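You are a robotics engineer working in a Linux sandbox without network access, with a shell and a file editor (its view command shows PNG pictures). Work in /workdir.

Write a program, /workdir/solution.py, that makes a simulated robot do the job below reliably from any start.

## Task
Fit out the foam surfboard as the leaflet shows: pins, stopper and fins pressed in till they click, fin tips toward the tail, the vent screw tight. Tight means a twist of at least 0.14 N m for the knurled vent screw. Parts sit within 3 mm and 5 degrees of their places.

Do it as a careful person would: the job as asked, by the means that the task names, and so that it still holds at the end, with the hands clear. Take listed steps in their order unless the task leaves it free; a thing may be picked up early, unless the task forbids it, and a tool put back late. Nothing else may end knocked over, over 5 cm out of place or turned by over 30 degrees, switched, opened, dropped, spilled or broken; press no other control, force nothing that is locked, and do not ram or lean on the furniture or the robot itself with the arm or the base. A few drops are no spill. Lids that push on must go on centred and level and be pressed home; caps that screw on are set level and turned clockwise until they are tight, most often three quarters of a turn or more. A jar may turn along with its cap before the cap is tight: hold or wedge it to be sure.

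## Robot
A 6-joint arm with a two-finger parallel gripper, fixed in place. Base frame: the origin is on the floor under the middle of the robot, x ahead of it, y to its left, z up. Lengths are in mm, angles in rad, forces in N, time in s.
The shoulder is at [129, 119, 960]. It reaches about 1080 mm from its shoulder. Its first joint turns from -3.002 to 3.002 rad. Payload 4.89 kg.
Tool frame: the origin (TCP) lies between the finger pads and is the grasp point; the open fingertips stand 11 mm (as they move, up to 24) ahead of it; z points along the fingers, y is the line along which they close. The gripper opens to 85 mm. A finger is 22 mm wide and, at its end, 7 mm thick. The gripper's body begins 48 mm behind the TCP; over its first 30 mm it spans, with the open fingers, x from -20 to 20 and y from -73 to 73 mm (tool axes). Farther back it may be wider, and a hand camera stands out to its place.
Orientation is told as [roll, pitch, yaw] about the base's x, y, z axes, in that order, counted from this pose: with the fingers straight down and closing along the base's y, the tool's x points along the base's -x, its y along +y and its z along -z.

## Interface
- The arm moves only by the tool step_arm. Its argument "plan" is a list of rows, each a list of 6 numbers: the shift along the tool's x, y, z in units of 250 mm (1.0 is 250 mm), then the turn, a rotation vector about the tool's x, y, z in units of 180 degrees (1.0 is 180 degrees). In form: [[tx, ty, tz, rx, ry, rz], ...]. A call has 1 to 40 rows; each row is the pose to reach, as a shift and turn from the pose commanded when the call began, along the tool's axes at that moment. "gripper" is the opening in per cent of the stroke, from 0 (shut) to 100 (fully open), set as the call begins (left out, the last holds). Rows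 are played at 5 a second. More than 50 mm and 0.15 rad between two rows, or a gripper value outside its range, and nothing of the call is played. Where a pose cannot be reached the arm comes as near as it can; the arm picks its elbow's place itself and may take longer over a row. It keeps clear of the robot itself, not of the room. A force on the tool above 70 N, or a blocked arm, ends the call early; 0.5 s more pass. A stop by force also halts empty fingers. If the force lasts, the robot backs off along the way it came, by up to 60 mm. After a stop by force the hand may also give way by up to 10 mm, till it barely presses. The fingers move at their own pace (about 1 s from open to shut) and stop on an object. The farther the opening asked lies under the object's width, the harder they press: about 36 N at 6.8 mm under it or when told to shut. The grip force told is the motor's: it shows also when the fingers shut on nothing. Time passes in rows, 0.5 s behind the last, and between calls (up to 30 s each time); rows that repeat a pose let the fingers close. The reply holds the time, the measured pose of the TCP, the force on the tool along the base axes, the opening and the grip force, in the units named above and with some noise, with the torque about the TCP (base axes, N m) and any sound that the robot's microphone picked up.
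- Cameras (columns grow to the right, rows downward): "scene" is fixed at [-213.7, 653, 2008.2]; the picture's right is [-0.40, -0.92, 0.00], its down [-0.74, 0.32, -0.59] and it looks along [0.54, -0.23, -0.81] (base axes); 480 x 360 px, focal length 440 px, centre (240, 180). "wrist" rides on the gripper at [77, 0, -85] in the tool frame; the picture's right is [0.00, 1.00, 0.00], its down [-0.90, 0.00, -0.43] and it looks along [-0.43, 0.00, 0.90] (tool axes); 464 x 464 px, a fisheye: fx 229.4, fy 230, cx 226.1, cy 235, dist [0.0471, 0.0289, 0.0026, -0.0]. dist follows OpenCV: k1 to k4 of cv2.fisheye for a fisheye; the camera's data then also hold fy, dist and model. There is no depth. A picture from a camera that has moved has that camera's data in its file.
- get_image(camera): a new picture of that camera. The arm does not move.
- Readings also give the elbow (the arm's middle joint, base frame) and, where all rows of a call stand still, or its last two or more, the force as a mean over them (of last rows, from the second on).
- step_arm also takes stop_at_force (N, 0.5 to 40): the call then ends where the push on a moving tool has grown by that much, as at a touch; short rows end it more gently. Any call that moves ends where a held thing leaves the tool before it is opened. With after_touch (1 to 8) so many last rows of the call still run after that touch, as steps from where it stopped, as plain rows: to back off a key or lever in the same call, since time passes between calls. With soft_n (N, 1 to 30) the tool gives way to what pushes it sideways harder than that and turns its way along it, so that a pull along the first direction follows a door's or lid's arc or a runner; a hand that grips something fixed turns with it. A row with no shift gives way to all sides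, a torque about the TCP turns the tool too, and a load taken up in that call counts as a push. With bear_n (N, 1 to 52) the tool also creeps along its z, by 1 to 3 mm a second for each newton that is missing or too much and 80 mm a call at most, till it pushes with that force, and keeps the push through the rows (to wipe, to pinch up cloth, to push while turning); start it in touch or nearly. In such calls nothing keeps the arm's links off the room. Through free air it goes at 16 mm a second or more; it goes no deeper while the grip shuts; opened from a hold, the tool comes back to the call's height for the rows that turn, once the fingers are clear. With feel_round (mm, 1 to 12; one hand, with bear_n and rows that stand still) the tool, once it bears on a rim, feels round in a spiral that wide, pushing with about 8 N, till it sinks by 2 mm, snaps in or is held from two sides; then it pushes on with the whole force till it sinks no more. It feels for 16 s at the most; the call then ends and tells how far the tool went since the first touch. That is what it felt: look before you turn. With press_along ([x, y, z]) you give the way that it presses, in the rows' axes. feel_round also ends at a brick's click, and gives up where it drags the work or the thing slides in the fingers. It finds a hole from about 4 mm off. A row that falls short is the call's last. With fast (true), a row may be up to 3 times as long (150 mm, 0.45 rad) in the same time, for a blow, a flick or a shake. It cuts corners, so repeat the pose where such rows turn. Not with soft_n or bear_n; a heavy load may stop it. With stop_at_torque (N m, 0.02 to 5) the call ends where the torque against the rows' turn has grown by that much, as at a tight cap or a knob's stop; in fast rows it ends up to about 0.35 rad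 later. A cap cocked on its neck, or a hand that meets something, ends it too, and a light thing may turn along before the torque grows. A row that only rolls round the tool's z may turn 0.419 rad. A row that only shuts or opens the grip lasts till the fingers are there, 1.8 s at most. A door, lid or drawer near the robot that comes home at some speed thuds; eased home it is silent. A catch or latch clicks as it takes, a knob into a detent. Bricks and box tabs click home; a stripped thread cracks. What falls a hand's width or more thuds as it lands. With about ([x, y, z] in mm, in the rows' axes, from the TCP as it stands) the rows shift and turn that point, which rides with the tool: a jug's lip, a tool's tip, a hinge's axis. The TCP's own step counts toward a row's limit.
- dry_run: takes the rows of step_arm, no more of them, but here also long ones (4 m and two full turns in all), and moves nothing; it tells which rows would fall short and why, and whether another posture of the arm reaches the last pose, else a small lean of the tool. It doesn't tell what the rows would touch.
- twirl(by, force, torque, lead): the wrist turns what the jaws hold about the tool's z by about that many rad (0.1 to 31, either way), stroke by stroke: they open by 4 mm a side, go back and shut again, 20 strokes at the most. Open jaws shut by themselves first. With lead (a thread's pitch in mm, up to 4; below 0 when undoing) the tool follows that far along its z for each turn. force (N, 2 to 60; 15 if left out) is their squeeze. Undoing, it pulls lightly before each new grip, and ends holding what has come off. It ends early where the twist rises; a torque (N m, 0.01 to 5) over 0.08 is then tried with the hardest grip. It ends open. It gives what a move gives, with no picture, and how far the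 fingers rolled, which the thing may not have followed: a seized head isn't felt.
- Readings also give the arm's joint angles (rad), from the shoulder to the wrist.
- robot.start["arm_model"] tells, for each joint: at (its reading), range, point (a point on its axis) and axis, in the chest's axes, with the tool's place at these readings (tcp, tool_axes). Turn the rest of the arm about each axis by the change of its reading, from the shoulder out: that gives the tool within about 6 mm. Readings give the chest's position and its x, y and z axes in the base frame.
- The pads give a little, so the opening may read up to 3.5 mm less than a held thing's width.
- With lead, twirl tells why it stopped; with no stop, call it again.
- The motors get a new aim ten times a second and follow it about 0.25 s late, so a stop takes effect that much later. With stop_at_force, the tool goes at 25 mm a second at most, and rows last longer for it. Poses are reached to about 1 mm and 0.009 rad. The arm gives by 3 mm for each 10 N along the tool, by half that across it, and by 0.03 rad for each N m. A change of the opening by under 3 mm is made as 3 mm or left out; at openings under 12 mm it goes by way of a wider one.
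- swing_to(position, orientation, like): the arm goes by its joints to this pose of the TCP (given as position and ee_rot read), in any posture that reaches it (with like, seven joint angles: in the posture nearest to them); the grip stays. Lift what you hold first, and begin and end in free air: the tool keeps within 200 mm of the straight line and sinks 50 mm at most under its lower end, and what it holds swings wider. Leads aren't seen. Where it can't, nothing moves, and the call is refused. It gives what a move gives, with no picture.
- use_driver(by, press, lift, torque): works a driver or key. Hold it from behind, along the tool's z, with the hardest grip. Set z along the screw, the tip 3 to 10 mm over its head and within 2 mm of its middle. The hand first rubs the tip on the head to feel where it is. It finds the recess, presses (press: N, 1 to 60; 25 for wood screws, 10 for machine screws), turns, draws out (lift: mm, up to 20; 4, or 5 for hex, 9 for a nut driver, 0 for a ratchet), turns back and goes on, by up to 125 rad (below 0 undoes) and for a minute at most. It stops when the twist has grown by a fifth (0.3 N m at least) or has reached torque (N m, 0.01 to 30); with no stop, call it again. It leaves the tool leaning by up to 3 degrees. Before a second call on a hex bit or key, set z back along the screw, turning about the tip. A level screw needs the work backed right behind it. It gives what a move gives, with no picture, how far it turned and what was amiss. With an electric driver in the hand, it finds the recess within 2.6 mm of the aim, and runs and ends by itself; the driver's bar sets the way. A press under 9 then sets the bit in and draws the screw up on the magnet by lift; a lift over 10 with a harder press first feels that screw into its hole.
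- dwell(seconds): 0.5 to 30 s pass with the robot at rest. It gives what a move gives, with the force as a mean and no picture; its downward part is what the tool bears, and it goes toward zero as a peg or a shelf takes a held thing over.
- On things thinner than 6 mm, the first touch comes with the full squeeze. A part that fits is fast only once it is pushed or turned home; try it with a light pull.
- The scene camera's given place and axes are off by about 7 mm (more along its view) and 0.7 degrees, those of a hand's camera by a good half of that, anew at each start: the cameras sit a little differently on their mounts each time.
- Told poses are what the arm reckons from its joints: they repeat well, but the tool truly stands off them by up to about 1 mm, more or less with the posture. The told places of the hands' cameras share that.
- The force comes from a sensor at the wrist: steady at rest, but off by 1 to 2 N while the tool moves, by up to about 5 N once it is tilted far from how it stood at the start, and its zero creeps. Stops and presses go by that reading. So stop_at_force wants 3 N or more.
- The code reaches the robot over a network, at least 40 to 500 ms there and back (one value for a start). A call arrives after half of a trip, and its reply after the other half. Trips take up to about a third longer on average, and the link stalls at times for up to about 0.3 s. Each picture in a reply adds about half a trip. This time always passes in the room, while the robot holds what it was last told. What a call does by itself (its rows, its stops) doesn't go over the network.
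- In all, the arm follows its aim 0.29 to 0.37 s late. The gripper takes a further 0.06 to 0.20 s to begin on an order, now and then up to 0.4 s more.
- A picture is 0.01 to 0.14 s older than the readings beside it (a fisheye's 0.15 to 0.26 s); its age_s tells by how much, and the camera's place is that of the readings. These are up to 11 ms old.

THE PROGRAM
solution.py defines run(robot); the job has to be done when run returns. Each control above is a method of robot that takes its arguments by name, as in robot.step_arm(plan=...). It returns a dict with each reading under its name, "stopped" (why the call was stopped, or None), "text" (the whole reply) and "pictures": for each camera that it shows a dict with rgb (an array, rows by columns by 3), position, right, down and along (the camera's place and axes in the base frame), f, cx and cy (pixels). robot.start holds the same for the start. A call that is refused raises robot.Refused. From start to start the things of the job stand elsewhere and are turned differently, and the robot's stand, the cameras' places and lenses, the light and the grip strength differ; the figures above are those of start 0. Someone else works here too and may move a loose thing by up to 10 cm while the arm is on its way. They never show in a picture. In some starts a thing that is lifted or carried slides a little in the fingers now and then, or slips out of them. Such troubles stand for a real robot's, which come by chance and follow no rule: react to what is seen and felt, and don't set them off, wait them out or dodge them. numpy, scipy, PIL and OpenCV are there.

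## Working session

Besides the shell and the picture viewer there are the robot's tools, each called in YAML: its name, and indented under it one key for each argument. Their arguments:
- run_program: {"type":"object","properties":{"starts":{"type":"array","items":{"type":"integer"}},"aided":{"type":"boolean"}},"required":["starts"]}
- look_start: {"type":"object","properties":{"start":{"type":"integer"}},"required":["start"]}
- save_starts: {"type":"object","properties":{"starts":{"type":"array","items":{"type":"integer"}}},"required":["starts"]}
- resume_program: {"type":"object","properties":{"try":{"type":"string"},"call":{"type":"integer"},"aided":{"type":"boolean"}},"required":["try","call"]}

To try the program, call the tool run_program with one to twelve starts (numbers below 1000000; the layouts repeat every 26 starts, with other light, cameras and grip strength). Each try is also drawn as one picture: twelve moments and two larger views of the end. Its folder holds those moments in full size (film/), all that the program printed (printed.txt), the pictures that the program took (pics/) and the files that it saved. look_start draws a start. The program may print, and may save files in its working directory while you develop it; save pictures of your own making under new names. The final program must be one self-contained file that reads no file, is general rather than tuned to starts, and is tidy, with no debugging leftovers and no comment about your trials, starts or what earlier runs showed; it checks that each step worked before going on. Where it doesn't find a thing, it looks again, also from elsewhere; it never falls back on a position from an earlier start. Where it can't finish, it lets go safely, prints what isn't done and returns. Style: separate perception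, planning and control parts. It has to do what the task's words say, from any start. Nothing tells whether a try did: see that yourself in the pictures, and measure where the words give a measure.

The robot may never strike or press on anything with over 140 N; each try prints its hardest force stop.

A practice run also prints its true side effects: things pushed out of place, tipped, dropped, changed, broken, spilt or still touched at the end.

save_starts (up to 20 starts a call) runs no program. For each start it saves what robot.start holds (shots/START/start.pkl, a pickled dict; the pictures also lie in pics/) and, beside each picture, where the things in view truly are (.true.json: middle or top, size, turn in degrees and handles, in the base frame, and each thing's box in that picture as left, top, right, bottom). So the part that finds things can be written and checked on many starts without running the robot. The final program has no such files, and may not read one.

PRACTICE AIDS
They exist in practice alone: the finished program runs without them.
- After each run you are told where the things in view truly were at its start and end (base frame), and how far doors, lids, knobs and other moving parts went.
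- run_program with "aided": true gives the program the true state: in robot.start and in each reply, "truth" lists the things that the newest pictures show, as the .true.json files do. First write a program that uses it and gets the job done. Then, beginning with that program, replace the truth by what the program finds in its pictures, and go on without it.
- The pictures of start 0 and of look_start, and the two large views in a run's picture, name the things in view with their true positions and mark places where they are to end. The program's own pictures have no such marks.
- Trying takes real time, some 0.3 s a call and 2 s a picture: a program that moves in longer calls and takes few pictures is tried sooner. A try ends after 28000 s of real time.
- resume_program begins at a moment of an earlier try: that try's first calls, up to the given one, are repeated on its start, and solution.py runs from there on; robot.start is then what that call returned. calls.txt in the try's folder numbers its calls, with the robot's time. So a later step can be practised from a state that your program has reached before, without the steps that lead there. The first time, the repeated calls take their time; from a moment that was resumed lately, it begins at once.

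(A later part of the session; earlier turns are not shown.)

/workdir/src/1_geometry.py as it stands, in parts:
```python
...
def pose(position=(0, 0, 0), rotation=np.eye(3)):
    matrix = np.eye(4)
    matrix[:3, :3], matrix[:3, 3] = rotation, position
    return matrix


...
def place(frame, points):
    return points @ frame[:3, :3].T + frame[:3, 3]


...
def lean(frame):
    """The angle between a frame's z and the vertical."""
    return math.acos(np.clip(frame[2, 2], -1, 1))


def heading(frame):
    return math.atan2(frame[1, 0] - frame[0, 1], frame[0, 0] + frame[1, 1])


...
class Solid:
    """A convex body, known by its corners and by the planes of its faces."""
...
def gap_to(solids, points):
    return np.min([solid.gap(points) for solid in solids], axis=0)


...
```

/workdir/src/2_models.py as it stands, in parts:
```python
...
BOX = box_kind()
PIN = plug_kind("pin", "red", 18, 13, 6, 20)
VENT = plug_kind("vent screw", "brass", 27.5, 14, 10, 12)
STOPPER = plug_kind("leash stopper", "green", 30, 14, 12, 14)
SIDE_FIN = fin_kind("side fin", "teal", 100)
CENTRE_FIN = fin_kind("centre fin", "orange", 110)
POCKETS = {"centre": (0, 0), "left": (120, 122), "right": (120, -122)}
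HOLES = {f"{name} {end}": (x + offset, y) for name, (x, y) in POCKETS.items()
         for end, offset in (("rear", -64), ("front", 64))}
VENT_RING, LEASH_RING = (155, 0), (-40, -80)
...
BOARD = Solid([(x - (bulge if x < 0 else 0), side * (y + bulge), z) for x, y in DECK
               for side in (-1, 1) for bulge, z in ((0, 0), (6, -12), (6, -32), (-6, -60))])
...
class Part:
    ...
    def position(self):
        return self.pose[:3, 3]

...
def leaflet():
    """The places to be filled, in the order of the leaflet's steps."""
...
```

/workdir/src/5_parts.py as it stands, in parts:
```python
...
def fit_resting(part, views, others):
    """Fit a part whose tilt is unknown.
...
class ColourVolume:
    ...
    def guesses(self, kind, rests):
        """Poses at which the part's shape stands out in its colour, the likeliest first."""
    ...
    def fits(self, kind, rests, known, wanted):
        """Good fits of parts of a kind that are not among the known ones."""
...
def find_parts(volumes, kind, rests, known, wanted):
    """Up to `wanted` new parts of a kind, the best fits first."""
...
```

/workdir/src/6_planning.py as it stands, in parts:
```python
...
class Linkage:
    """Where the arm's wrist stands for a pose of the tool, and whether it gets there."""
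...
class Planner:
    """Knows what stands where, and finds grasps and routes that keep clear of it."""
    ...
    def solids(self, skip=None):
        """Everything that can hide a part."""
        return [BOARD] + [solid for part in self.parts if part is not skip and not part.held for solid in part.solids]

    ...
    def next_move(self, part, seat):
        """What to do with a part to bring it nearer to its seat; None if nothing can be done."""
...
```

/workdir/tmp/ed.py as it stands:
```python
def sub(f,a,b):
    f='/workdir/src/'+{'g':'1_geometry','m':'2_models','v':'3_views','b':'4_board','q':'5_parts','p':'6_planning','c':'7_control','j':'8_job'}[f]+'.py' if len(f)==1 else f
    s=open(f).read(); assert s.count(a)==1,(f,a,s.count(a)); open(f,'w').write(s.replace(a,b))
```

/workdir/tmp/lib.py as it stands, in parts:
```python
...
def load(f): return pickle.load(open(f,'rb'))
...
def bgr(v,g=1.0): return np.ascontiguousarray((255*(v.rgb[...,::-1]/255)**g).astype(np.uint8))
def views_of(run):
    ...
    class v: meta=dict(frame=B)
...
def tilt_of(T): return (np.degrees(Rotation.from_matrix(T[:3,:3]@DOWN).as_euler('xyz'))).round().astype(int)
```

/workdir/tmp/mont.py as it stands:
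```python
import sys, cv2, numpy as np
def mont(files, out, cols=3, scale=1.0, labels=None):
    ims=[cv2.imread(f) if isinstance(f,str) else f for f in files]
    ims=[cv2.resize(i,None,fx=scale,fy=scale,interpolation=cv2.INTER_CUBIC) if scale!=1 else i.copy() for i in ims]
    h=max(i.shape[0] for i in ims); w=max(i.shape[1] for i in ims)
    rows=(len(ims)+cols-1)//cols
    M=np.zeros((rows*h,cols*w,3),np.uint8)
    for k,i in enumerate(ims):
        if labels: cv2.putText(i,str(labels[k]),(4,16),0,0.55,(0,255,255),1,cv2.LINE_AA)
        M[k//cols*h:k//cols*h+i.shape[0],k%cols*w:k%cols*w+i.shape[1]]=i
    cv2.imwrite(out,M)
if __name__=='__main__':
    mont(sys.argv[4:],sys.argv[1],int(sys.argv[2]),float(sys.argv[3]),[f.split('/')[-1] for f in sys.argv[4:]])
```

run_program:
  starts: [0,4,14,17]
  aided: true

```text
start 0: the program ran to its end; ended at 3278 s after 2334 calls; force stops 0; side effects: none; picture: runs/028_start0/film.png
truly, at the start (base frame, mm): fin box middle [391.0, 549.0, 752.0], turned -36.0 degrees; fin box middle [336.0, 595.0, 752.0], turned -50.0 degrees; fin box middle [276.0, 650.0, 752.0], turned -42.0 degrees; push pin middle [732.0, 174.0, 765.0], turned -45.0 degrees; push pin middle [775.0, 132.0, 765.0], turned -45.0 degrees; push pin middle [768.0, 210.0, 765.0], turned -45.0 degrees; push pin middle [810.0, 167.0, 765.0], turned -45.0 degrees; push pin middle [803.0, 245.0, 765.0], turned -45.0 degrees; push pin middle [846.0, 203.0, 765.0], turned -45.0 degrees; knurled vent screw middle [842.0, 284.0, 769.0], turned -45.0 degrees; leash stopper middle [884.0, 241.0, 768.0], turned -45.0 degrees; centre fin middle [403.0, 757.0, 810.0], turned -45.0 degrees; side fin middle [446.0, 715.0, 805.0], turned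 -45.0 degrees; side fin middle [488.0, 673.0, 805.0], turned -45.0 degrees
truly, at the end (base frame, mm): fin box middle [580.0, 397.0, 826.0], turned -45.0 degrees; fin box middle [336.0, 593.0, 752.0], turned -49.0 degrees; fin box middle [751.0, 396.0, 826.0], turned -45.0 degrees; push pin middle [535.0, 352.0, 835.0], turned -45.0 degrees; push pin middle [775.0, 132.0, 765.0], turned -45.0 degrees; push pin middle [706.0, 350.0, 835.0], turned -50.0 degrees; push pin middle [810.0, 167.0, 765.0], turned -45.0 degrees; push pin middle [626.0, 442.0, 835.0], turned -45.0 degrees; push pin middle [797.0, 441.0, 835.0], turned -45.0 degrees; knurled vent screw middle [842.0, 284.0, 769.0], turned -44.0 degrees; leash stopper middle [884.0, 241.0, 768.0], turned -45.0 degrees; centre fin middle [573.0, 390.0, 886.0], turned -45.0 degrees; side fin middle [581.0, 568.0, 872.0], turned -50.0 degrees; side fin middle [744.0, 389.0, 881.0], turned -46.0 degrees
x: the fingers did not close on the fin box
left fin box: the fingers did not close on the fin box
left fin box: the fingers did not close on the fin box
left fin box: the fingers did not close on the fin box
left fin box: the fingers did not close on the fin box
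left fin box: the fingers did not close on the fin box
left fin box: the fingers did not close on the fin box
left fin box: the fingers did not close on the fin box
left fin box: the fingers did not close on the fin box
left fin box: the fingers did not close on the fin box
left fin box: the fingers did not close on the fin box
left fin box: the fingers did not close on the fin box
FAILED left fin box the left fin box could not be fitted
left rear pin: the pin does not sit right
left rear pin: the pin does not sit right
left rear pin: the pin does not sit right
left rear pin: the pin does not sit right
left rear pin: the pin does not sit right
left rear pin: the pin does not sit right
left rear pin: the pin does not sit right
left rear pin: the pin does not sit right
left rear pin: the pin does not sit right
left rear pin: the pin does not sit right
left rear pin: the pin does not sit right
left rear pin: the pin does not sit right
left rear pin: the pin does not sit right
left rear pin: the pin does not sit right
FAILED left rear pin the left rear pin could not be fitted
left front pin: the pin does not sit right
left front pin: the pin does not sit right
left front pin: the pin does not sit right
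left front pin: the pin does not sit right
left front pin: the pin does not sit right
left front pin: the pin does not sit right
left front pin: the pin does not sit right
left front pin: the pin does not sit right
left front pin: the pin does not sit right
left front pin: the pin does not sit right
left front pin: the pin does not sit right
left front pin: the pin does not sit right
left front pin: the pin does not sit right
left front pin: the pin does not sit right
FAILED left front pin the left front pin could not be fitted
right fin: dropped on purpose
right fin: the fingers did not close on the side fin
right fin: the part slipped out of the fingers
right fin: the fingers did not close on the side fin
right fin: the side fin does not go in
right fin: the side fin is not where it was
left fin: dropped on purpose
FAILED left fin the side fin lies where the fingers cannot take it
centre fin: dropped on purpose
Not done: left fin box, left rear pin, left front pin, vent screw, leash stopper, left fin

start 4: the program ran to its end; ended at 2195 s after 1687 calls; force stops 0; side effects: none; picture: runs/028_start4/film.png
truly, at the start (base frame, mm): fin box middle [672.0, 62.0, 752.0], turned -78.0 degrees; fin box middle [660.0, 168.0, 752.0], turned -90.0 degrees; fin box middle [655.0, 258.0, 752.0], turned -89.0 degrees; push pin middle [641.0, -395.0, 765.0], turned -90.0 degrees; push pin middle [641.0, -455.0, 765.0], turned -90.0 degrees; push pin middle [691.0, -395.0, 765.0], turned -90.0 degrees; push pin middle [691.0, -455.0, 765.0], turned -90.0 degrees; push pin middle [741.0, -395.0, 765.0], turned -90.0 degrees; push pin middle [741.0, -455.0, 765.0], turned -90.0 degrees; knurled vent screw middle [796.0, -395.0, 769.0], turned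 -90.0 degrees; leash stopper middle [796.0, -455.0, 768.0], turned -90.0 degrees; centre fin middle [821.0, 250.0, 810.0], turned -90.0 degrees; side fin middle [821.0, 190.0, 805.0], turned -90.0 degrees; side fin middle [821.0, 130.0, 805.0], turned -90.0 degrees
truly, at the end (base frame, mm): fin box middle [756.0, 64.0, 752.0], turned -78.0 degrees; fin box middle [691.0, -130.0, 826.0], turned -90.0 degrees; fin box middle [811.0, -8.0, 826.0], turned -90.0 degrees; push pin middle [627.0, -130.0, 835.0], turned -90.0 degrees; push pin middle [641.0, -455.0, 765.0], turned -90.0 degrees; push pin middle [747.0, -8.0, 835.0], turned -90.0 degrees; push pin middle [875.0, -252.0, 830.0], turned -84.0 degrees; push pin middle [755.0, -130.0, 835.0], turned -90.0 degrees; push pin middle [875.0, -8.0, 835.0], turned -90.0 degrees; knurled vent screw middle [796.0, -395.0, 769.0], turned -90.0 degrees; leash stopper middle [796.0, -455.0, 768.0], turned -90.0 degrees; centre fin middle [681.0, -130.0, 886.0], turned -90.0 degrees; side fin middle [792.0, -8.0, 841.0], turned -17.0 degrees; side fin middle [805.0, -258.0, 833.0], turned -16.0 degrees
right fin box: the fin box is not where it was
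FAILED right fin box the fin box lies where the fingers cannot take it
right rear pin: the pin does not sit right
right rear pin: the pin does not sit right
right rear pin: the pin does not sit right
right rear pin: the pin does not sit right
right rear pin: the pin does not sit right
right rear pin: the pin does not sit right
right rear pin: the pin does not sit right
right rear pin: the pin does not sit right
right rear pin: the pin does not sit right
right rear pin: the pin does not sit right
right rear pin: the pin does not sit right
right rear pin: the pin does not sit right
right rear pin: the pin does not sit right
right rear pin: the pin does not sit right
FAILED right rear pin the right rear pin could not be fitted
right front pin: the pin does not sit right
right front pin: the pin does not sit right
right front pin: the pin does not sit right
right front pin: the pin does not sit right
right front pin: the pin does not sit right
right front pin: the pin does not sit right
right front pin: the pin does not sit right
right front pin: the pin does not sit right
right front pin: the pin does not sit right
right front pin: the pin does not sit right
right front pin: the pin does not sit right
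right front pin: the pin does not sit right
right front pin: the pin does not sit right
right front pin: the pin does not sit right
FAILED right front pin the right front pin could not be fitted
right fin: dropped on purpose
FAILED right fin the side fin lies where the fingers cannot take it
left fin: dropped on purpose
left fin: the part slipped out of the fingers
left fin: the fingers did not close on the side fin
left fin: the fingers did not close on the side fin
FAILED left fin the side fin lies where the fingers cannot take it
centre fin: dropped on purpose
centre fin: the part slipped out of the fingers
Not done: right fin box, right rear pin, right front pin, vent screw, leash stopper, right fin, left fin

start 14: the program ran to its end; ended at 1193 s after 749 calls; force stops 0; side effects: none; picture: runs/028_start14/film.png
truly, at the start (base frame, mm): fin box middle [582.0, -474.0, 752.0], turned -147.0 degrees; fin box middle [576.0, -345.0, 752.0], turned -145.0 degrees; fin box middle [658.0, -259.0, 752.0], turned -117.0 degrees; push pin middle [174.0, -733.0, 765.0], turned -135.0 degrees; push pin middle [132.0, -775.0, 765.0], turned -135.0 degrees; push pin middle [209.0, -768.0, 765.0], turned -135.0 degrees; push pin middle [167.0, -810.0, 765.0], turned -135.0 degrees; push pin middle [245.0, -803.0, 765.0], turned -135.0 degrees; push pin middle [202.0, -846.0, 765.0], turned -135.0 degrees; knurled vent screw middle [284.0, -842.0, 769.0], turned -135.0 degrees; leash stopper middle [241.0, -885.0, 768.0], turned -135.0 degrees; centre fin middle [757.0, -404.0, 810.0], turned -135.0 degrees; side fin middle [715.0, -446.0, 805.0], turned -135.0 degrees; side fin middle [673.0, -488.0, 805.0], turned -135.0 degrees
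truly, at the end (base frame, mm): fin box middle [395.0, -751.0, 826.0], turned -135.0 degrees; fin box middle [397.0, -580.0, 826.0], turned -135.0 degrees; fin box middle [568.0, -579.0, 826.0], turned -135.0 degrees; push pin middle [352.0, -535.0, 835.0], turned -135.0 degrees; push pin middle [523.0, -534.0, 835.0], turned -134.0 degrees; push pin middle [350.0, -706.0, 835.0], turned -134.0 degrees; push pin middle [442.0, -626.0, 835.0], turned -135.0 degrees; push pin middle [613.0, -624.0, 835.0], turned -148.0 degrees; knurled vent screw middle [284.0, -842.0, 769.0], turned -135.0 degrees; leash stopper middle [241.0, -885.0, 768.0], turned -135.0 degrees; centre fin middle [390.0, -573.0, 886.0], turned -135.0 degrees; side fin middle [542.0, -579.0, 841.0], turned -158.0 degrees; side fin middle [388.0, -745.0, 881.0], turned -135.0 degrees
right fin: dropped on purpose
left fin: dropped on purpose
left fin: the part slipped out of the fingers
left fin: the fingers did not close on the side fin
left fin: the fingers did not close on the side fin
FAILED left fin the side fin lies where the fingers cannot take it
centre fin: dropped on purpose
Not done: vent screw, leash stopper, left fin

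start 17: the program crashed; ended at 701 s after 543 calls; force stops 0; side effects: none; picture: runs/028_start17/film.png
truly, at the start (base frame, mm): fin box middle [515.0, -32.0, 752.0], turned -90.0 degrees; fin box middle [440.0, 70.0, 752.0], turned -90.0 degrees; fin box middle [455.0, 151.0, 752.0], turned -69.0 degrees; push pin middle [441.0, -495.0, 765.0], turned -90.0 degrees; push pin middle [441.0, -555.0, 765.0], turned -90.0 degrees; push pin middle [491.0, -495.0, 765.0], turned -90.0 degrees; push pin middle [491.0, -555.0, 765.0], turned -90.0 degrees; push pin middle [541.0, -495.0, 765.0], turned -90.0 degrees; push pin middle [541.0, -555.0, 765.0], turned -90.0 degrees; knurled vent screw middle [596.0, -495.0, 769.0], turned -90.0 degrees; leash stopper middle [596.0, -555.0, 768.0], turned -90.0 degrees; centre fin middle [621.0, 150.0, 810.0], turned -90.0 degrees; side fin middle [621.0, 90.0, 805.0], turned -90.0 degrees; side fin middle [621.0, 30.0, 805.0], turned -90.0 degrees
truly, at the end (base frame, mm): fin box middle [611.0, -352.0, 826.0], turned -90.0 degrees; fin box middle [491.0, -230.0, 826.0], turned -90.0 degrees; fin box middle [611.0, -108.0, 826.0], turned -90.0 degrees; push pin middle [427.0, -230.0, 835.0], turned -90.0 degrees; push pin middle [675.0, -352.0, 835.0], turned -90.0 degrees; push pin middle [547.0, -108.0, 835.0], turned -90.0 degrees; push pin middle [547.0, -352.0, 835.0], turned -90.0 degrees; push pin middle [555.0, -230.0, 835.0], turned -90.0 degrees; push pin middle [675.0, -108.0, 835.0], turned -90.0 degrees; leash stopper middle [596.0, -555.0, 768.0], turned -90.0 degrees; centre fin middle [621.0, 150.0, 810.0], turned -90.0 degrees; side fin middle [584.0, -463.0, 775.0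], turned 112.0 degrees; side fin middle [593.0, -338.0, 842.0], turned -87.0 degrees; leaflet middle [843.0, -697.0, 873.0], turned -73.0 degrees
right fin: dropped on purpose
right fin: the fingers did not close on the side fin
right fin: the side fin went in aslant
right fin: the side fin is not where it was
FAILED right fin the side fin lies where the fingers cannot take it
Traceback (most recent call last):
  File "solution.py", line 1887, in run
    try: _run(Spy(robot))
         ~~~~^^^^^^^^^^^^
  File "solution.py", line 1808, in run
    fitter.work()
    ~~~~~~~~~~~^^
  File "solution.py", line 1910, in work
    try: self.fill(self.seats[i])
         ~~~~~~~~~^^^^^^^^^^^^^^^
  File "solution.py", line 1862, in g
    try: r=f(self,*a,**k)
           ~^^^^^^^^^^^^^
  File "solution.py", line 1786, in fill
    part = self.choose(seat)
  File "solution.py", line 1754, in choose
    return next((part for part in spare[:-1] if self.planner.next_move(part, seat)), spare[-1])
                                                                                     ~~~~~^^^^
IndexError: list index out of range
```

```bash
cd /workdir; grep -n "> fill" runs/028_start0/log.txt | head -4; awk '/> fill left fin box/{f=1} f&&c++<48' runs/028_start0/log.txt | cut -c1-200; echo; awk '/> fill right fin box/{f=1} /> fill centre rear/{f=0} f' runs/028_start4/log.txt | grep -v "^ #\|^look" | cut -c1-200; ls runs/028_start4/*.pkl; cat tmp/h3.py
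```

```text
45:> fill centre fin box
79:> fill left fin box
530:> fill right fin box
563:> fill centre rear pin
> fill left fin box
> move fit tilt [0.0, 0.0] yaw-5 -> [0.0, 0.0] yaw-0 at [120.0, 122.0, 0.0] w34  0s
 #94 step_arm 8  t 126.5 p [ -2.  242.5  82.7] F [0.6, 0.1, -0.1] T [0.03, 0.08, -0.02] w 46.8 
 #95 step_arm 2  t 127.7 p [ -1.7 242.3   8.4] F [0.7, -0.3, 0.1] T [0.07, 0.1, 0.01] w 46.8 
look 25 peek < close_views < examine < g
 #98 step_arm 4  t 130.6 p [ -0.4 382.2   9. ] F [0.7, 0.2, 0.0] T [0.01, 0.09, -0.03] w 46.8 
look 26 peek < close_views < examine < g
= examine q0.85 fin box [-33.0, 312.6, -74.5] h175.3 lean0.0 true-est ([0.7, 0.6, 0.0], 0)
> move fit tilt [0.0, -0.0] yaw-5 -> [0.0, 0.0] yaw-0 at [120.0, 122.0, 0.0] w34  0s
 #101 step_arm 2 {'gripper': 55.3} t 133.3 p [-32.8 311.9   8.5] F [0.4, 0.4, 0.0] T [-0.05, 0.05, -0.01] w 46.8 
 #102 step_arm 1  t 134.3 p [-33.  312.8 -30.5] F [0.6, 0.3, -0.2] T [-0.02, 0.08, 0.0] w 46.8 
look 27 take < g < advance < fill
 #105 step_arm 5 {'stop_at_force': 6} t 137.5 p [-32.8 312.9 -46.7] F [0.9, 0.2, 0.0] T [0.0, 0.13, 0.01] w 46.8 
 #106 step_arm 3 {'stop_at_force': 6} t 138.9 p [-34.2 312.5 -55.5] F [0.7, -0.8, -0.1] T [0.15, 0.1, 0.0] w 46.8 
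 #107 step_arm 1 {'gripper': 0.0} t 140.5 p [-34.1 312.4 -55.1] F [0.7, -0.5, 0.6] T [0.1, 0.07, 0.0] w 34.1 mean force: [0.65, -0.49, 0.28]
= take fin box [-33.3, 312.6, -74.6] h-4.7 lean0.0 true-est ([0.3, -0.1, 0.1], 0)
 #108 step_arm 6 {'stop_at_force': 15} t 142.5 p [-34.  312.2 -33.7] F [0.5, -0.1, -0.5] T [0.04, 0.06, -0.03] w 34.1 
 #109 step_arm 5  t 144.3 p [-34.  312.2  83.4] F [0.7, -0.4, 0.1] T [0.06, 0.09, -0.03] w 0.0 heard: thud | stopped in row 5: the held thing left the tool; the commanded pose is now the measured one
 #110 step_arm 1 {'gripper': 15.3} t 145.7 p [-33.9 312.2  83.5] F [0.5, 0.0, 0.2] T [0.0, 0.06, -0.03] w 12.7 mean force: [0.85, -0.18, 0.04]
 #111 step_arm 5  t 147.6 p [-35.  313.9 142.3] F [0.3, -0.5, 0.4] T [0.1, 0.05, -0.03] w 12.7 
> scan -33 312 ['fin box']
 #112 step_arm 2  t 148.8 p [-34.3 313.7 199.7] F [0.7, -0.1, -0.2] T [0.03, 0.1, -0.03] w 12.7 
 #113 step_arm 3  t 150.2 p [ 43.5 231.8 200.5] F [0.6, 0.6, -0.1] T [-0.09, 0.07, -0.02] w 12.7 
look 28 peek < scan < g < search
 #116 step_arm 5  t 153.4 p [ 44.  392.1 199.9] F [0.3, 0.0, 0.7] T [0.04, 0.04, -0.02] w 12.7 
look 29 peek < scan < g < search
 #119 step_arm 4  t 156.4 p [-86.  391.9 199.2] F [0.8, -0.1, 0.6] T [0.02, 0.11, -0.02] w 12.7 
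look 30 peek < scan < g < search
 #122 step_arm 5  t 159.6 p [-86.3 231.5 200.6] F [1.0, 0.0, 0.4] T [0.0, 0.14, -0.02] w 12.7 
look 31 peek < scan < g < search
 #125 step_arm 3  t 168.9 p [ -2.2 240.8 199.9] F [0.4, -0.4, 0.4] T [0.07, 0.03, -0.02] w 12.7 
 #126 step_arm 5  t 170.7 p [ -1.9 240.1   8.7] F [0.0, 0.3, 1.0] T [-0.01, 0.0, -0.01] w 12.7 
look 32 peek < close_views < examine < g
 #129 step_arm 4  t 173.7 p [ -1.7 381.1   9.2] F [0.8, -0.1, 0.5] T [0.05, 0.1, -0.01] w 12.7 
look 33 peek < close_views < examine < g
= examine q0.71 fin box [-34.2, 310.3, -66.9] h-10.1 lean172.3 true-est ([0.5, 1.5, -7.5], 0)
> move lay tilt [8.0, -1.0] yaw-4 -> [-62.0, -35.0] yaw30 at [-47.0, 73.0, 29.0] w22  11s
look 34 peek < close_views < examine < g
 #134 step_arm 4  t 188.9 p [ -3.3 240.8   9.4] F [0.8, -0.8, 0.3] T [0.12, 0.12, -0.01] w 12.7 
look 35 peek < close_views < examine < g
= examine q0.71 fin box [-34.2, 310.3, -66.9] h-10.2 lean172.5 true-est ([0.6, 1.5, -7.5], 0)
> move lay tilt [7.0, -1.0] yaw-4 -> [-62.0, -35.0] yaw30 at [-47.0, 73.0, 29.0] w22  10s
 #137 step_arm 2 {'gripper': 41.2} t 202.2 p [-34.  306.2   8.8] F [0.5, 0.3, 0.3] T [-0.01, 0.06, 0.0] w 34.8 
 #138 step_arm 1  t 203.2 p [-34.7 307.4 -11. ] F [0.7, 0.1, 0.8] T [0.0, 0.05, 0.0] w 34.8 
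look 36 take < g < advance < fill
 #141 step_arm 6 {'stop_at_force': 6} t 206.6 p [-34.4 306.8 -30.6] F [0.8, 0.7, 0.6] T [-0.08, 0.09, 0.02] w 34.8 
 #142 step_arm 3 {'stop_at_force': 6} t 208.0 p [-35.1 306.3 -39.4] F [0.4, -0.4, 0.7] T [0.06, 0.02, -0.01] w 34.8 
 #143 step_arm 1 {'gripper': 0.0} t 209.6 p [-35.2 306.2 -39.5] F [0.2, -0.3, 0.6] T [0.06, 0.0, -0.01] w 0.0 mean force: [0.35, -0.33, 0.54]

> fill right fin box
!! examine Lost('the fin box is not where it was')
> scan -19 192 ['fin box']
= examine q0.80 fin box [65.3, 194.6, -66.9] h-127.4 lean180.0 true-est ([-0.4, -1.0, -7.5], 0)
= examine q0.77 fin box [65.2, 194.4, -67.3] h-93.7 lean180.0 true-est ([-0.3, -0.8, -7.1], 0)
!! fill Unfinished('the fin box lies where the fingers cannot take it')
FAILED the fin box lies where the fingers cannot take it
runs/028_start4/none_249.pkl
runs/028_start4/none_287.pkl
runs/028_start4/none_40.pkl
runs/028_start4/views.pkl
from lib import *
ims=[]
for r in sys.argv[1:]:
    V=views_of(r)
    for f in sorted(glob.glob('/workdir/runs/%s/none_*.pkl'%r),key=lambda f:int(f.split('_')[-1][:-4])):
        n=int(f.split('_')[-1][:-4]); im=bgr(V[n-1],0.8); cv2.putText(im,'%s %d'%(r[4:],n),(150,20),0,0.6,(0,255,255),2); ims.append(im)
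mont(ims,'/workdir/tmp/m1.png',3 if len(ims)<7 else 4,1.0 if len(ims)<7 else 0.8)
```

```bash
cd /workdir/tmp && sed -n 40,80p lib.py; cat > a1.py <<'E'
from lib import *
V=views_of('028_start0'); W=views_of('028_start4')
print([(v.meta['n'],v.meta['tag'][:30]) for v in W[30:41]])
mont([bgr(v,0.8) for v in [V[29],V[32],V[33],W[35],W[36],W[37]]],'m1.png',3,1.0)
E
python3 a1.py
```

```text
        P,_=visible_outline(p,v,others); U+=list(v.project(place(p.pose,p.kind.corners))*k)
        for uv in (v.project(P)+.5)*k-.5: cv2.circle(im,(int(round(uv[0])),int(round(uv[1]))),0 if k<3 else 1,(0,255,0) if p.kind.colour not in('green','teal') else (255,0,255),-1)
    if crop:
        c=(np.min(U,0)+np.max(U,0))/2; im=cv2.getRectSubPix(im,(crop,crop),(float(round(c[0])),float(round(c[1]))))
    return im
def true_world(i):
    s=load('/workdir/shots/%d/start.pkl'%i); T={}
    for f in glob.glob('/workdir/shots/%d/pics/*.true.json'%i):
        t=json.load(open(f)); t=t['things'] if isinstance(t,dict) else t
        for x in t: T[(x['name'],*x['centre'])]=x
    T=list(T.values()); B=true_board(T)
    class v: meta=dict(frame=B)
    P=[p for p in true_parts(v,T) if p.kind is BOX]
    P+=[Part(PIN,pose((u,w,-62))) for u in (-50,0,50) for w in (-265,-325)]+[Part(VENT,pose((105,-265,-62))),Part(STOPPER,pose((105,-325,-62)))]
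    P+=[Part(SIDE_FIN,pose((140,w,-67))) for w in (260,320)]+[Part(CENTRE_FIN,pose((140,380,-67)))]
    for p in P: p.home=None if p.kind is BOX else p.pose.copy()
    lk=Linkage(s['arm_model'],np.array(s['chest position'])); lk.hub=place(inverse(B),lk.hub)
    pl=Planner(lk); pl.parts=P; pl.learn_bench(); return pl
def tilt_of(T): return (np.degrees(Rotation.from_matrix(T[:3,:3]@DOWN).as_euler('xyz'))).round().astype(int)
[(30, 'peek < close_views < examine <'), (31, 'peek < close_views < examine <'), (32, 'peek < scan < g < search'), (33, 'peek < scan < g < search'), (34, 'peek < scan < g < search'), (35, 'peek < scan < g < search'), (36, 'peek < close_views < examine <'), (37, 'peek < close_views < examine <'), (38, 'peek < close_views < examine <'), (39, 'peek < close_views < examine <'), (40, 'peek < close_views < examine <')]
```

View /workdir/tmp/m1.png

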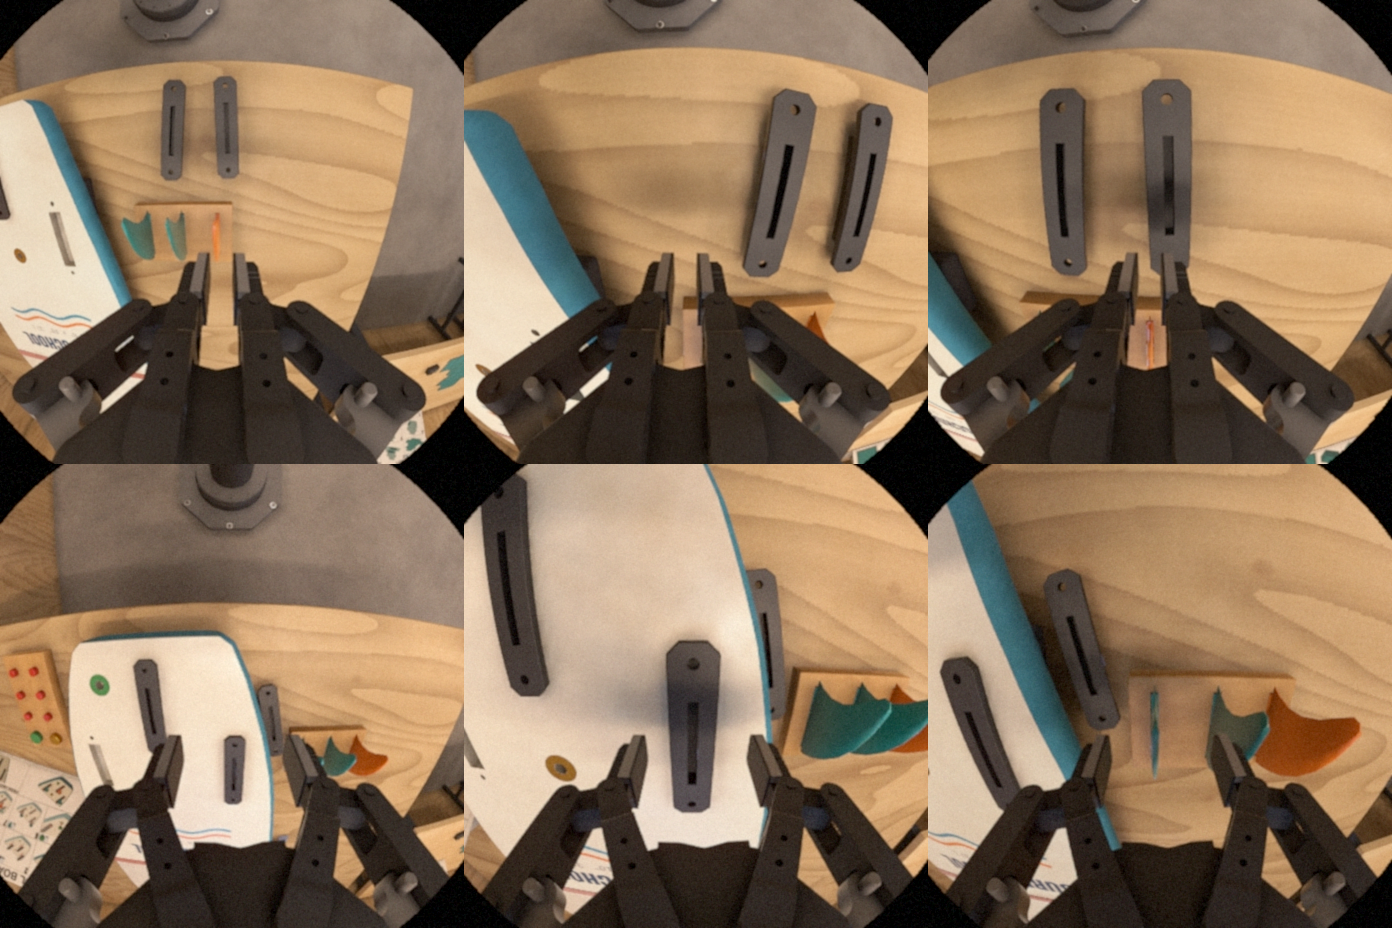

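```bash
cd /workdir/tmp && python3 - <<'E'
from ed import sub
sub('q','''class ColourVolume:
    """A stretch of space with what several views show of each of its cells."""

    def __init__(self, views, low, high, step, solids):
        self.views, self.solids, self.step = views, solids, step
''','''def plausible(part, solids, floors):
    """Whether a part rests on something, and is sunk into nothing but a holder or an opening of the deck."""
    points = place(part.pose, part.kind.skin)
    if part.position[2] < -20:
        sunk = part.kind is not BOX
    else:
        sunk = any(math.dist(part.position[:2], spot) < 25 for spot in OPENINGS)
    if gap_to(solids + floors, part.exposed if sunk else points).min() < -5:
        return False
    gaps, lowered = (gap_to(solids + floors, points - Z * fall) for fall in (0, 9))
    return not floors or bool((lowered < np.minimum(gaps, 0) - 1).any())


class ColourVolume:
    """A stretch of space with what several views show of each of its cells."""

    def __init__(self, views, low, high, step, solids, floors):
        self.views, self.solids, self.floors, self.step = views, solids, floors, step
''')
sub('q','''                fits.append(fit_resting(part, self.views, self.solids))
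        return [fit for fit in fits
                if fit.good and gap_to(self.solids, Part(kind, fit.pose).exposed).min() > -4]
''','''                fit = fit_resting(part, self.views, self.solids)
                if fit.good and plausible(Part(kind, fit.pose), self.solids, self.floors):
                    fits.append(fit)
        return fits
''')
sub('m','''CIRCLES = ''','''OPENINGS = [*POCKETS.values(), *HOLES.values(), VENT_RING, LEASH_RING]
CIRCLES = ''')
sub('j','''        return ColourVolume(views, np.array([x - 190, y - 170, -100]), (x + 150, y + 170, 60), 4, self.planner.solids())
''','''        low, high = np.array([x - 190, y - 170, -100]), (x + 150, y + 170, 60)
        return ColourVolume(views, low, high, 4, self.planner.solids(), self.planner.floors)
''')
sub('j','''                for part in find_parts([volume], kind, kind.rests, parts, count + 2):
''','''                rests = kind.rests if self.lost else kind.rests[:1]
                for part in find_parts([volume], kind, rests, parts, count + 2):
''')
E
cat > a2.py <<'E'
from lib import *
def world(r,n):
    parts,i,seat,lk,bench,floors,unseen=load('/workdir/runs/%s/none_%d.pkl'%(r,n))
    K={k.name:k for k in (BOX,PIN,VENT,STOPPER,SIDE_FIN,CENTRE_FIN)}
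    L=Linkage.__new__(Linkage); L.__dict__=lk; pl=Planner(L); pl.parts=[Part(K[a],b,home=c) for a,b,c in parts]
    pl.bench=bench; pl.floors=[Solid(c) for c in floors]; pl.unseen=[Solid(c) for c in unseen]
    return pl,pl.parts[i],[s for s in leaflet() if s.name==seat][0]
def show(m): return m and (m.manner,tilt_of(m.grasp.tool),m.goal[:3,3].round(),m.grasp.run_in)
if __name__=='__main__':
    pl,p,seat=world('028_start4',40); W=views_of('028_start4'); V=views_of('028_start0')
    pl.parts.remove(p)
    for views,(x,y),S in ((W[32:36],(-19,192),pl.solids()),(V[28:32],(-33,312),[BOARD])):
        vol=ColourVolume(views,np.array([x-190,y-170,-100]),(x+150,y+170,60),4,S,pl.floors)
        for g in vol.guesses(BOX,BOX.rests)[:21]:
            f=fit_resting(Part(BOX,g),views,S)
            if f.quality>0.55: print(f.pose[:3,3].round(1),'lean %.0f q%.2f d%.1f'%(np.degrees(lean(f.pose)),f.quality,f.doubt),plausible(Part(BOX,f.pose),S,pl.floors))
        print()
        if x==-19: q=find_parts([vol],BOX,BOX.rests,pl.parts,3)
    print([(a.position.round(1),np.degrees(lean(a.pose)).round()) for a in q])
    p=q[0]; pl.parts.append(p); f=fit_resting(p,W[36:38],pl.solids(skip=p)); p.pose=f.pose; print(f.quality,f.doubt,p.position,np.degrees(heading(p.pose)),np.degrees(lean(p.pose)))
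    print(show(pl.next_move(p,seat)))
E
python3 a2.py
```

```text
[ 64.9 194.3 -68. ] lean 180 q0.93 d0.2 False

[-34.1 310.9 -67.8] lean 180 q1.00 d0.2 False
[-34.1 310.9 -67.8] lean 180 q1.00 d0.2 False

[(array([ 63.9, 193.5, -69.5]), np.float64(38.0))]
0.9447777415285481 0.15331352273287144 [ 65.28827158 194.5557631  -74.70705547] -168.13785366635003 0.004423588376682779
None
```

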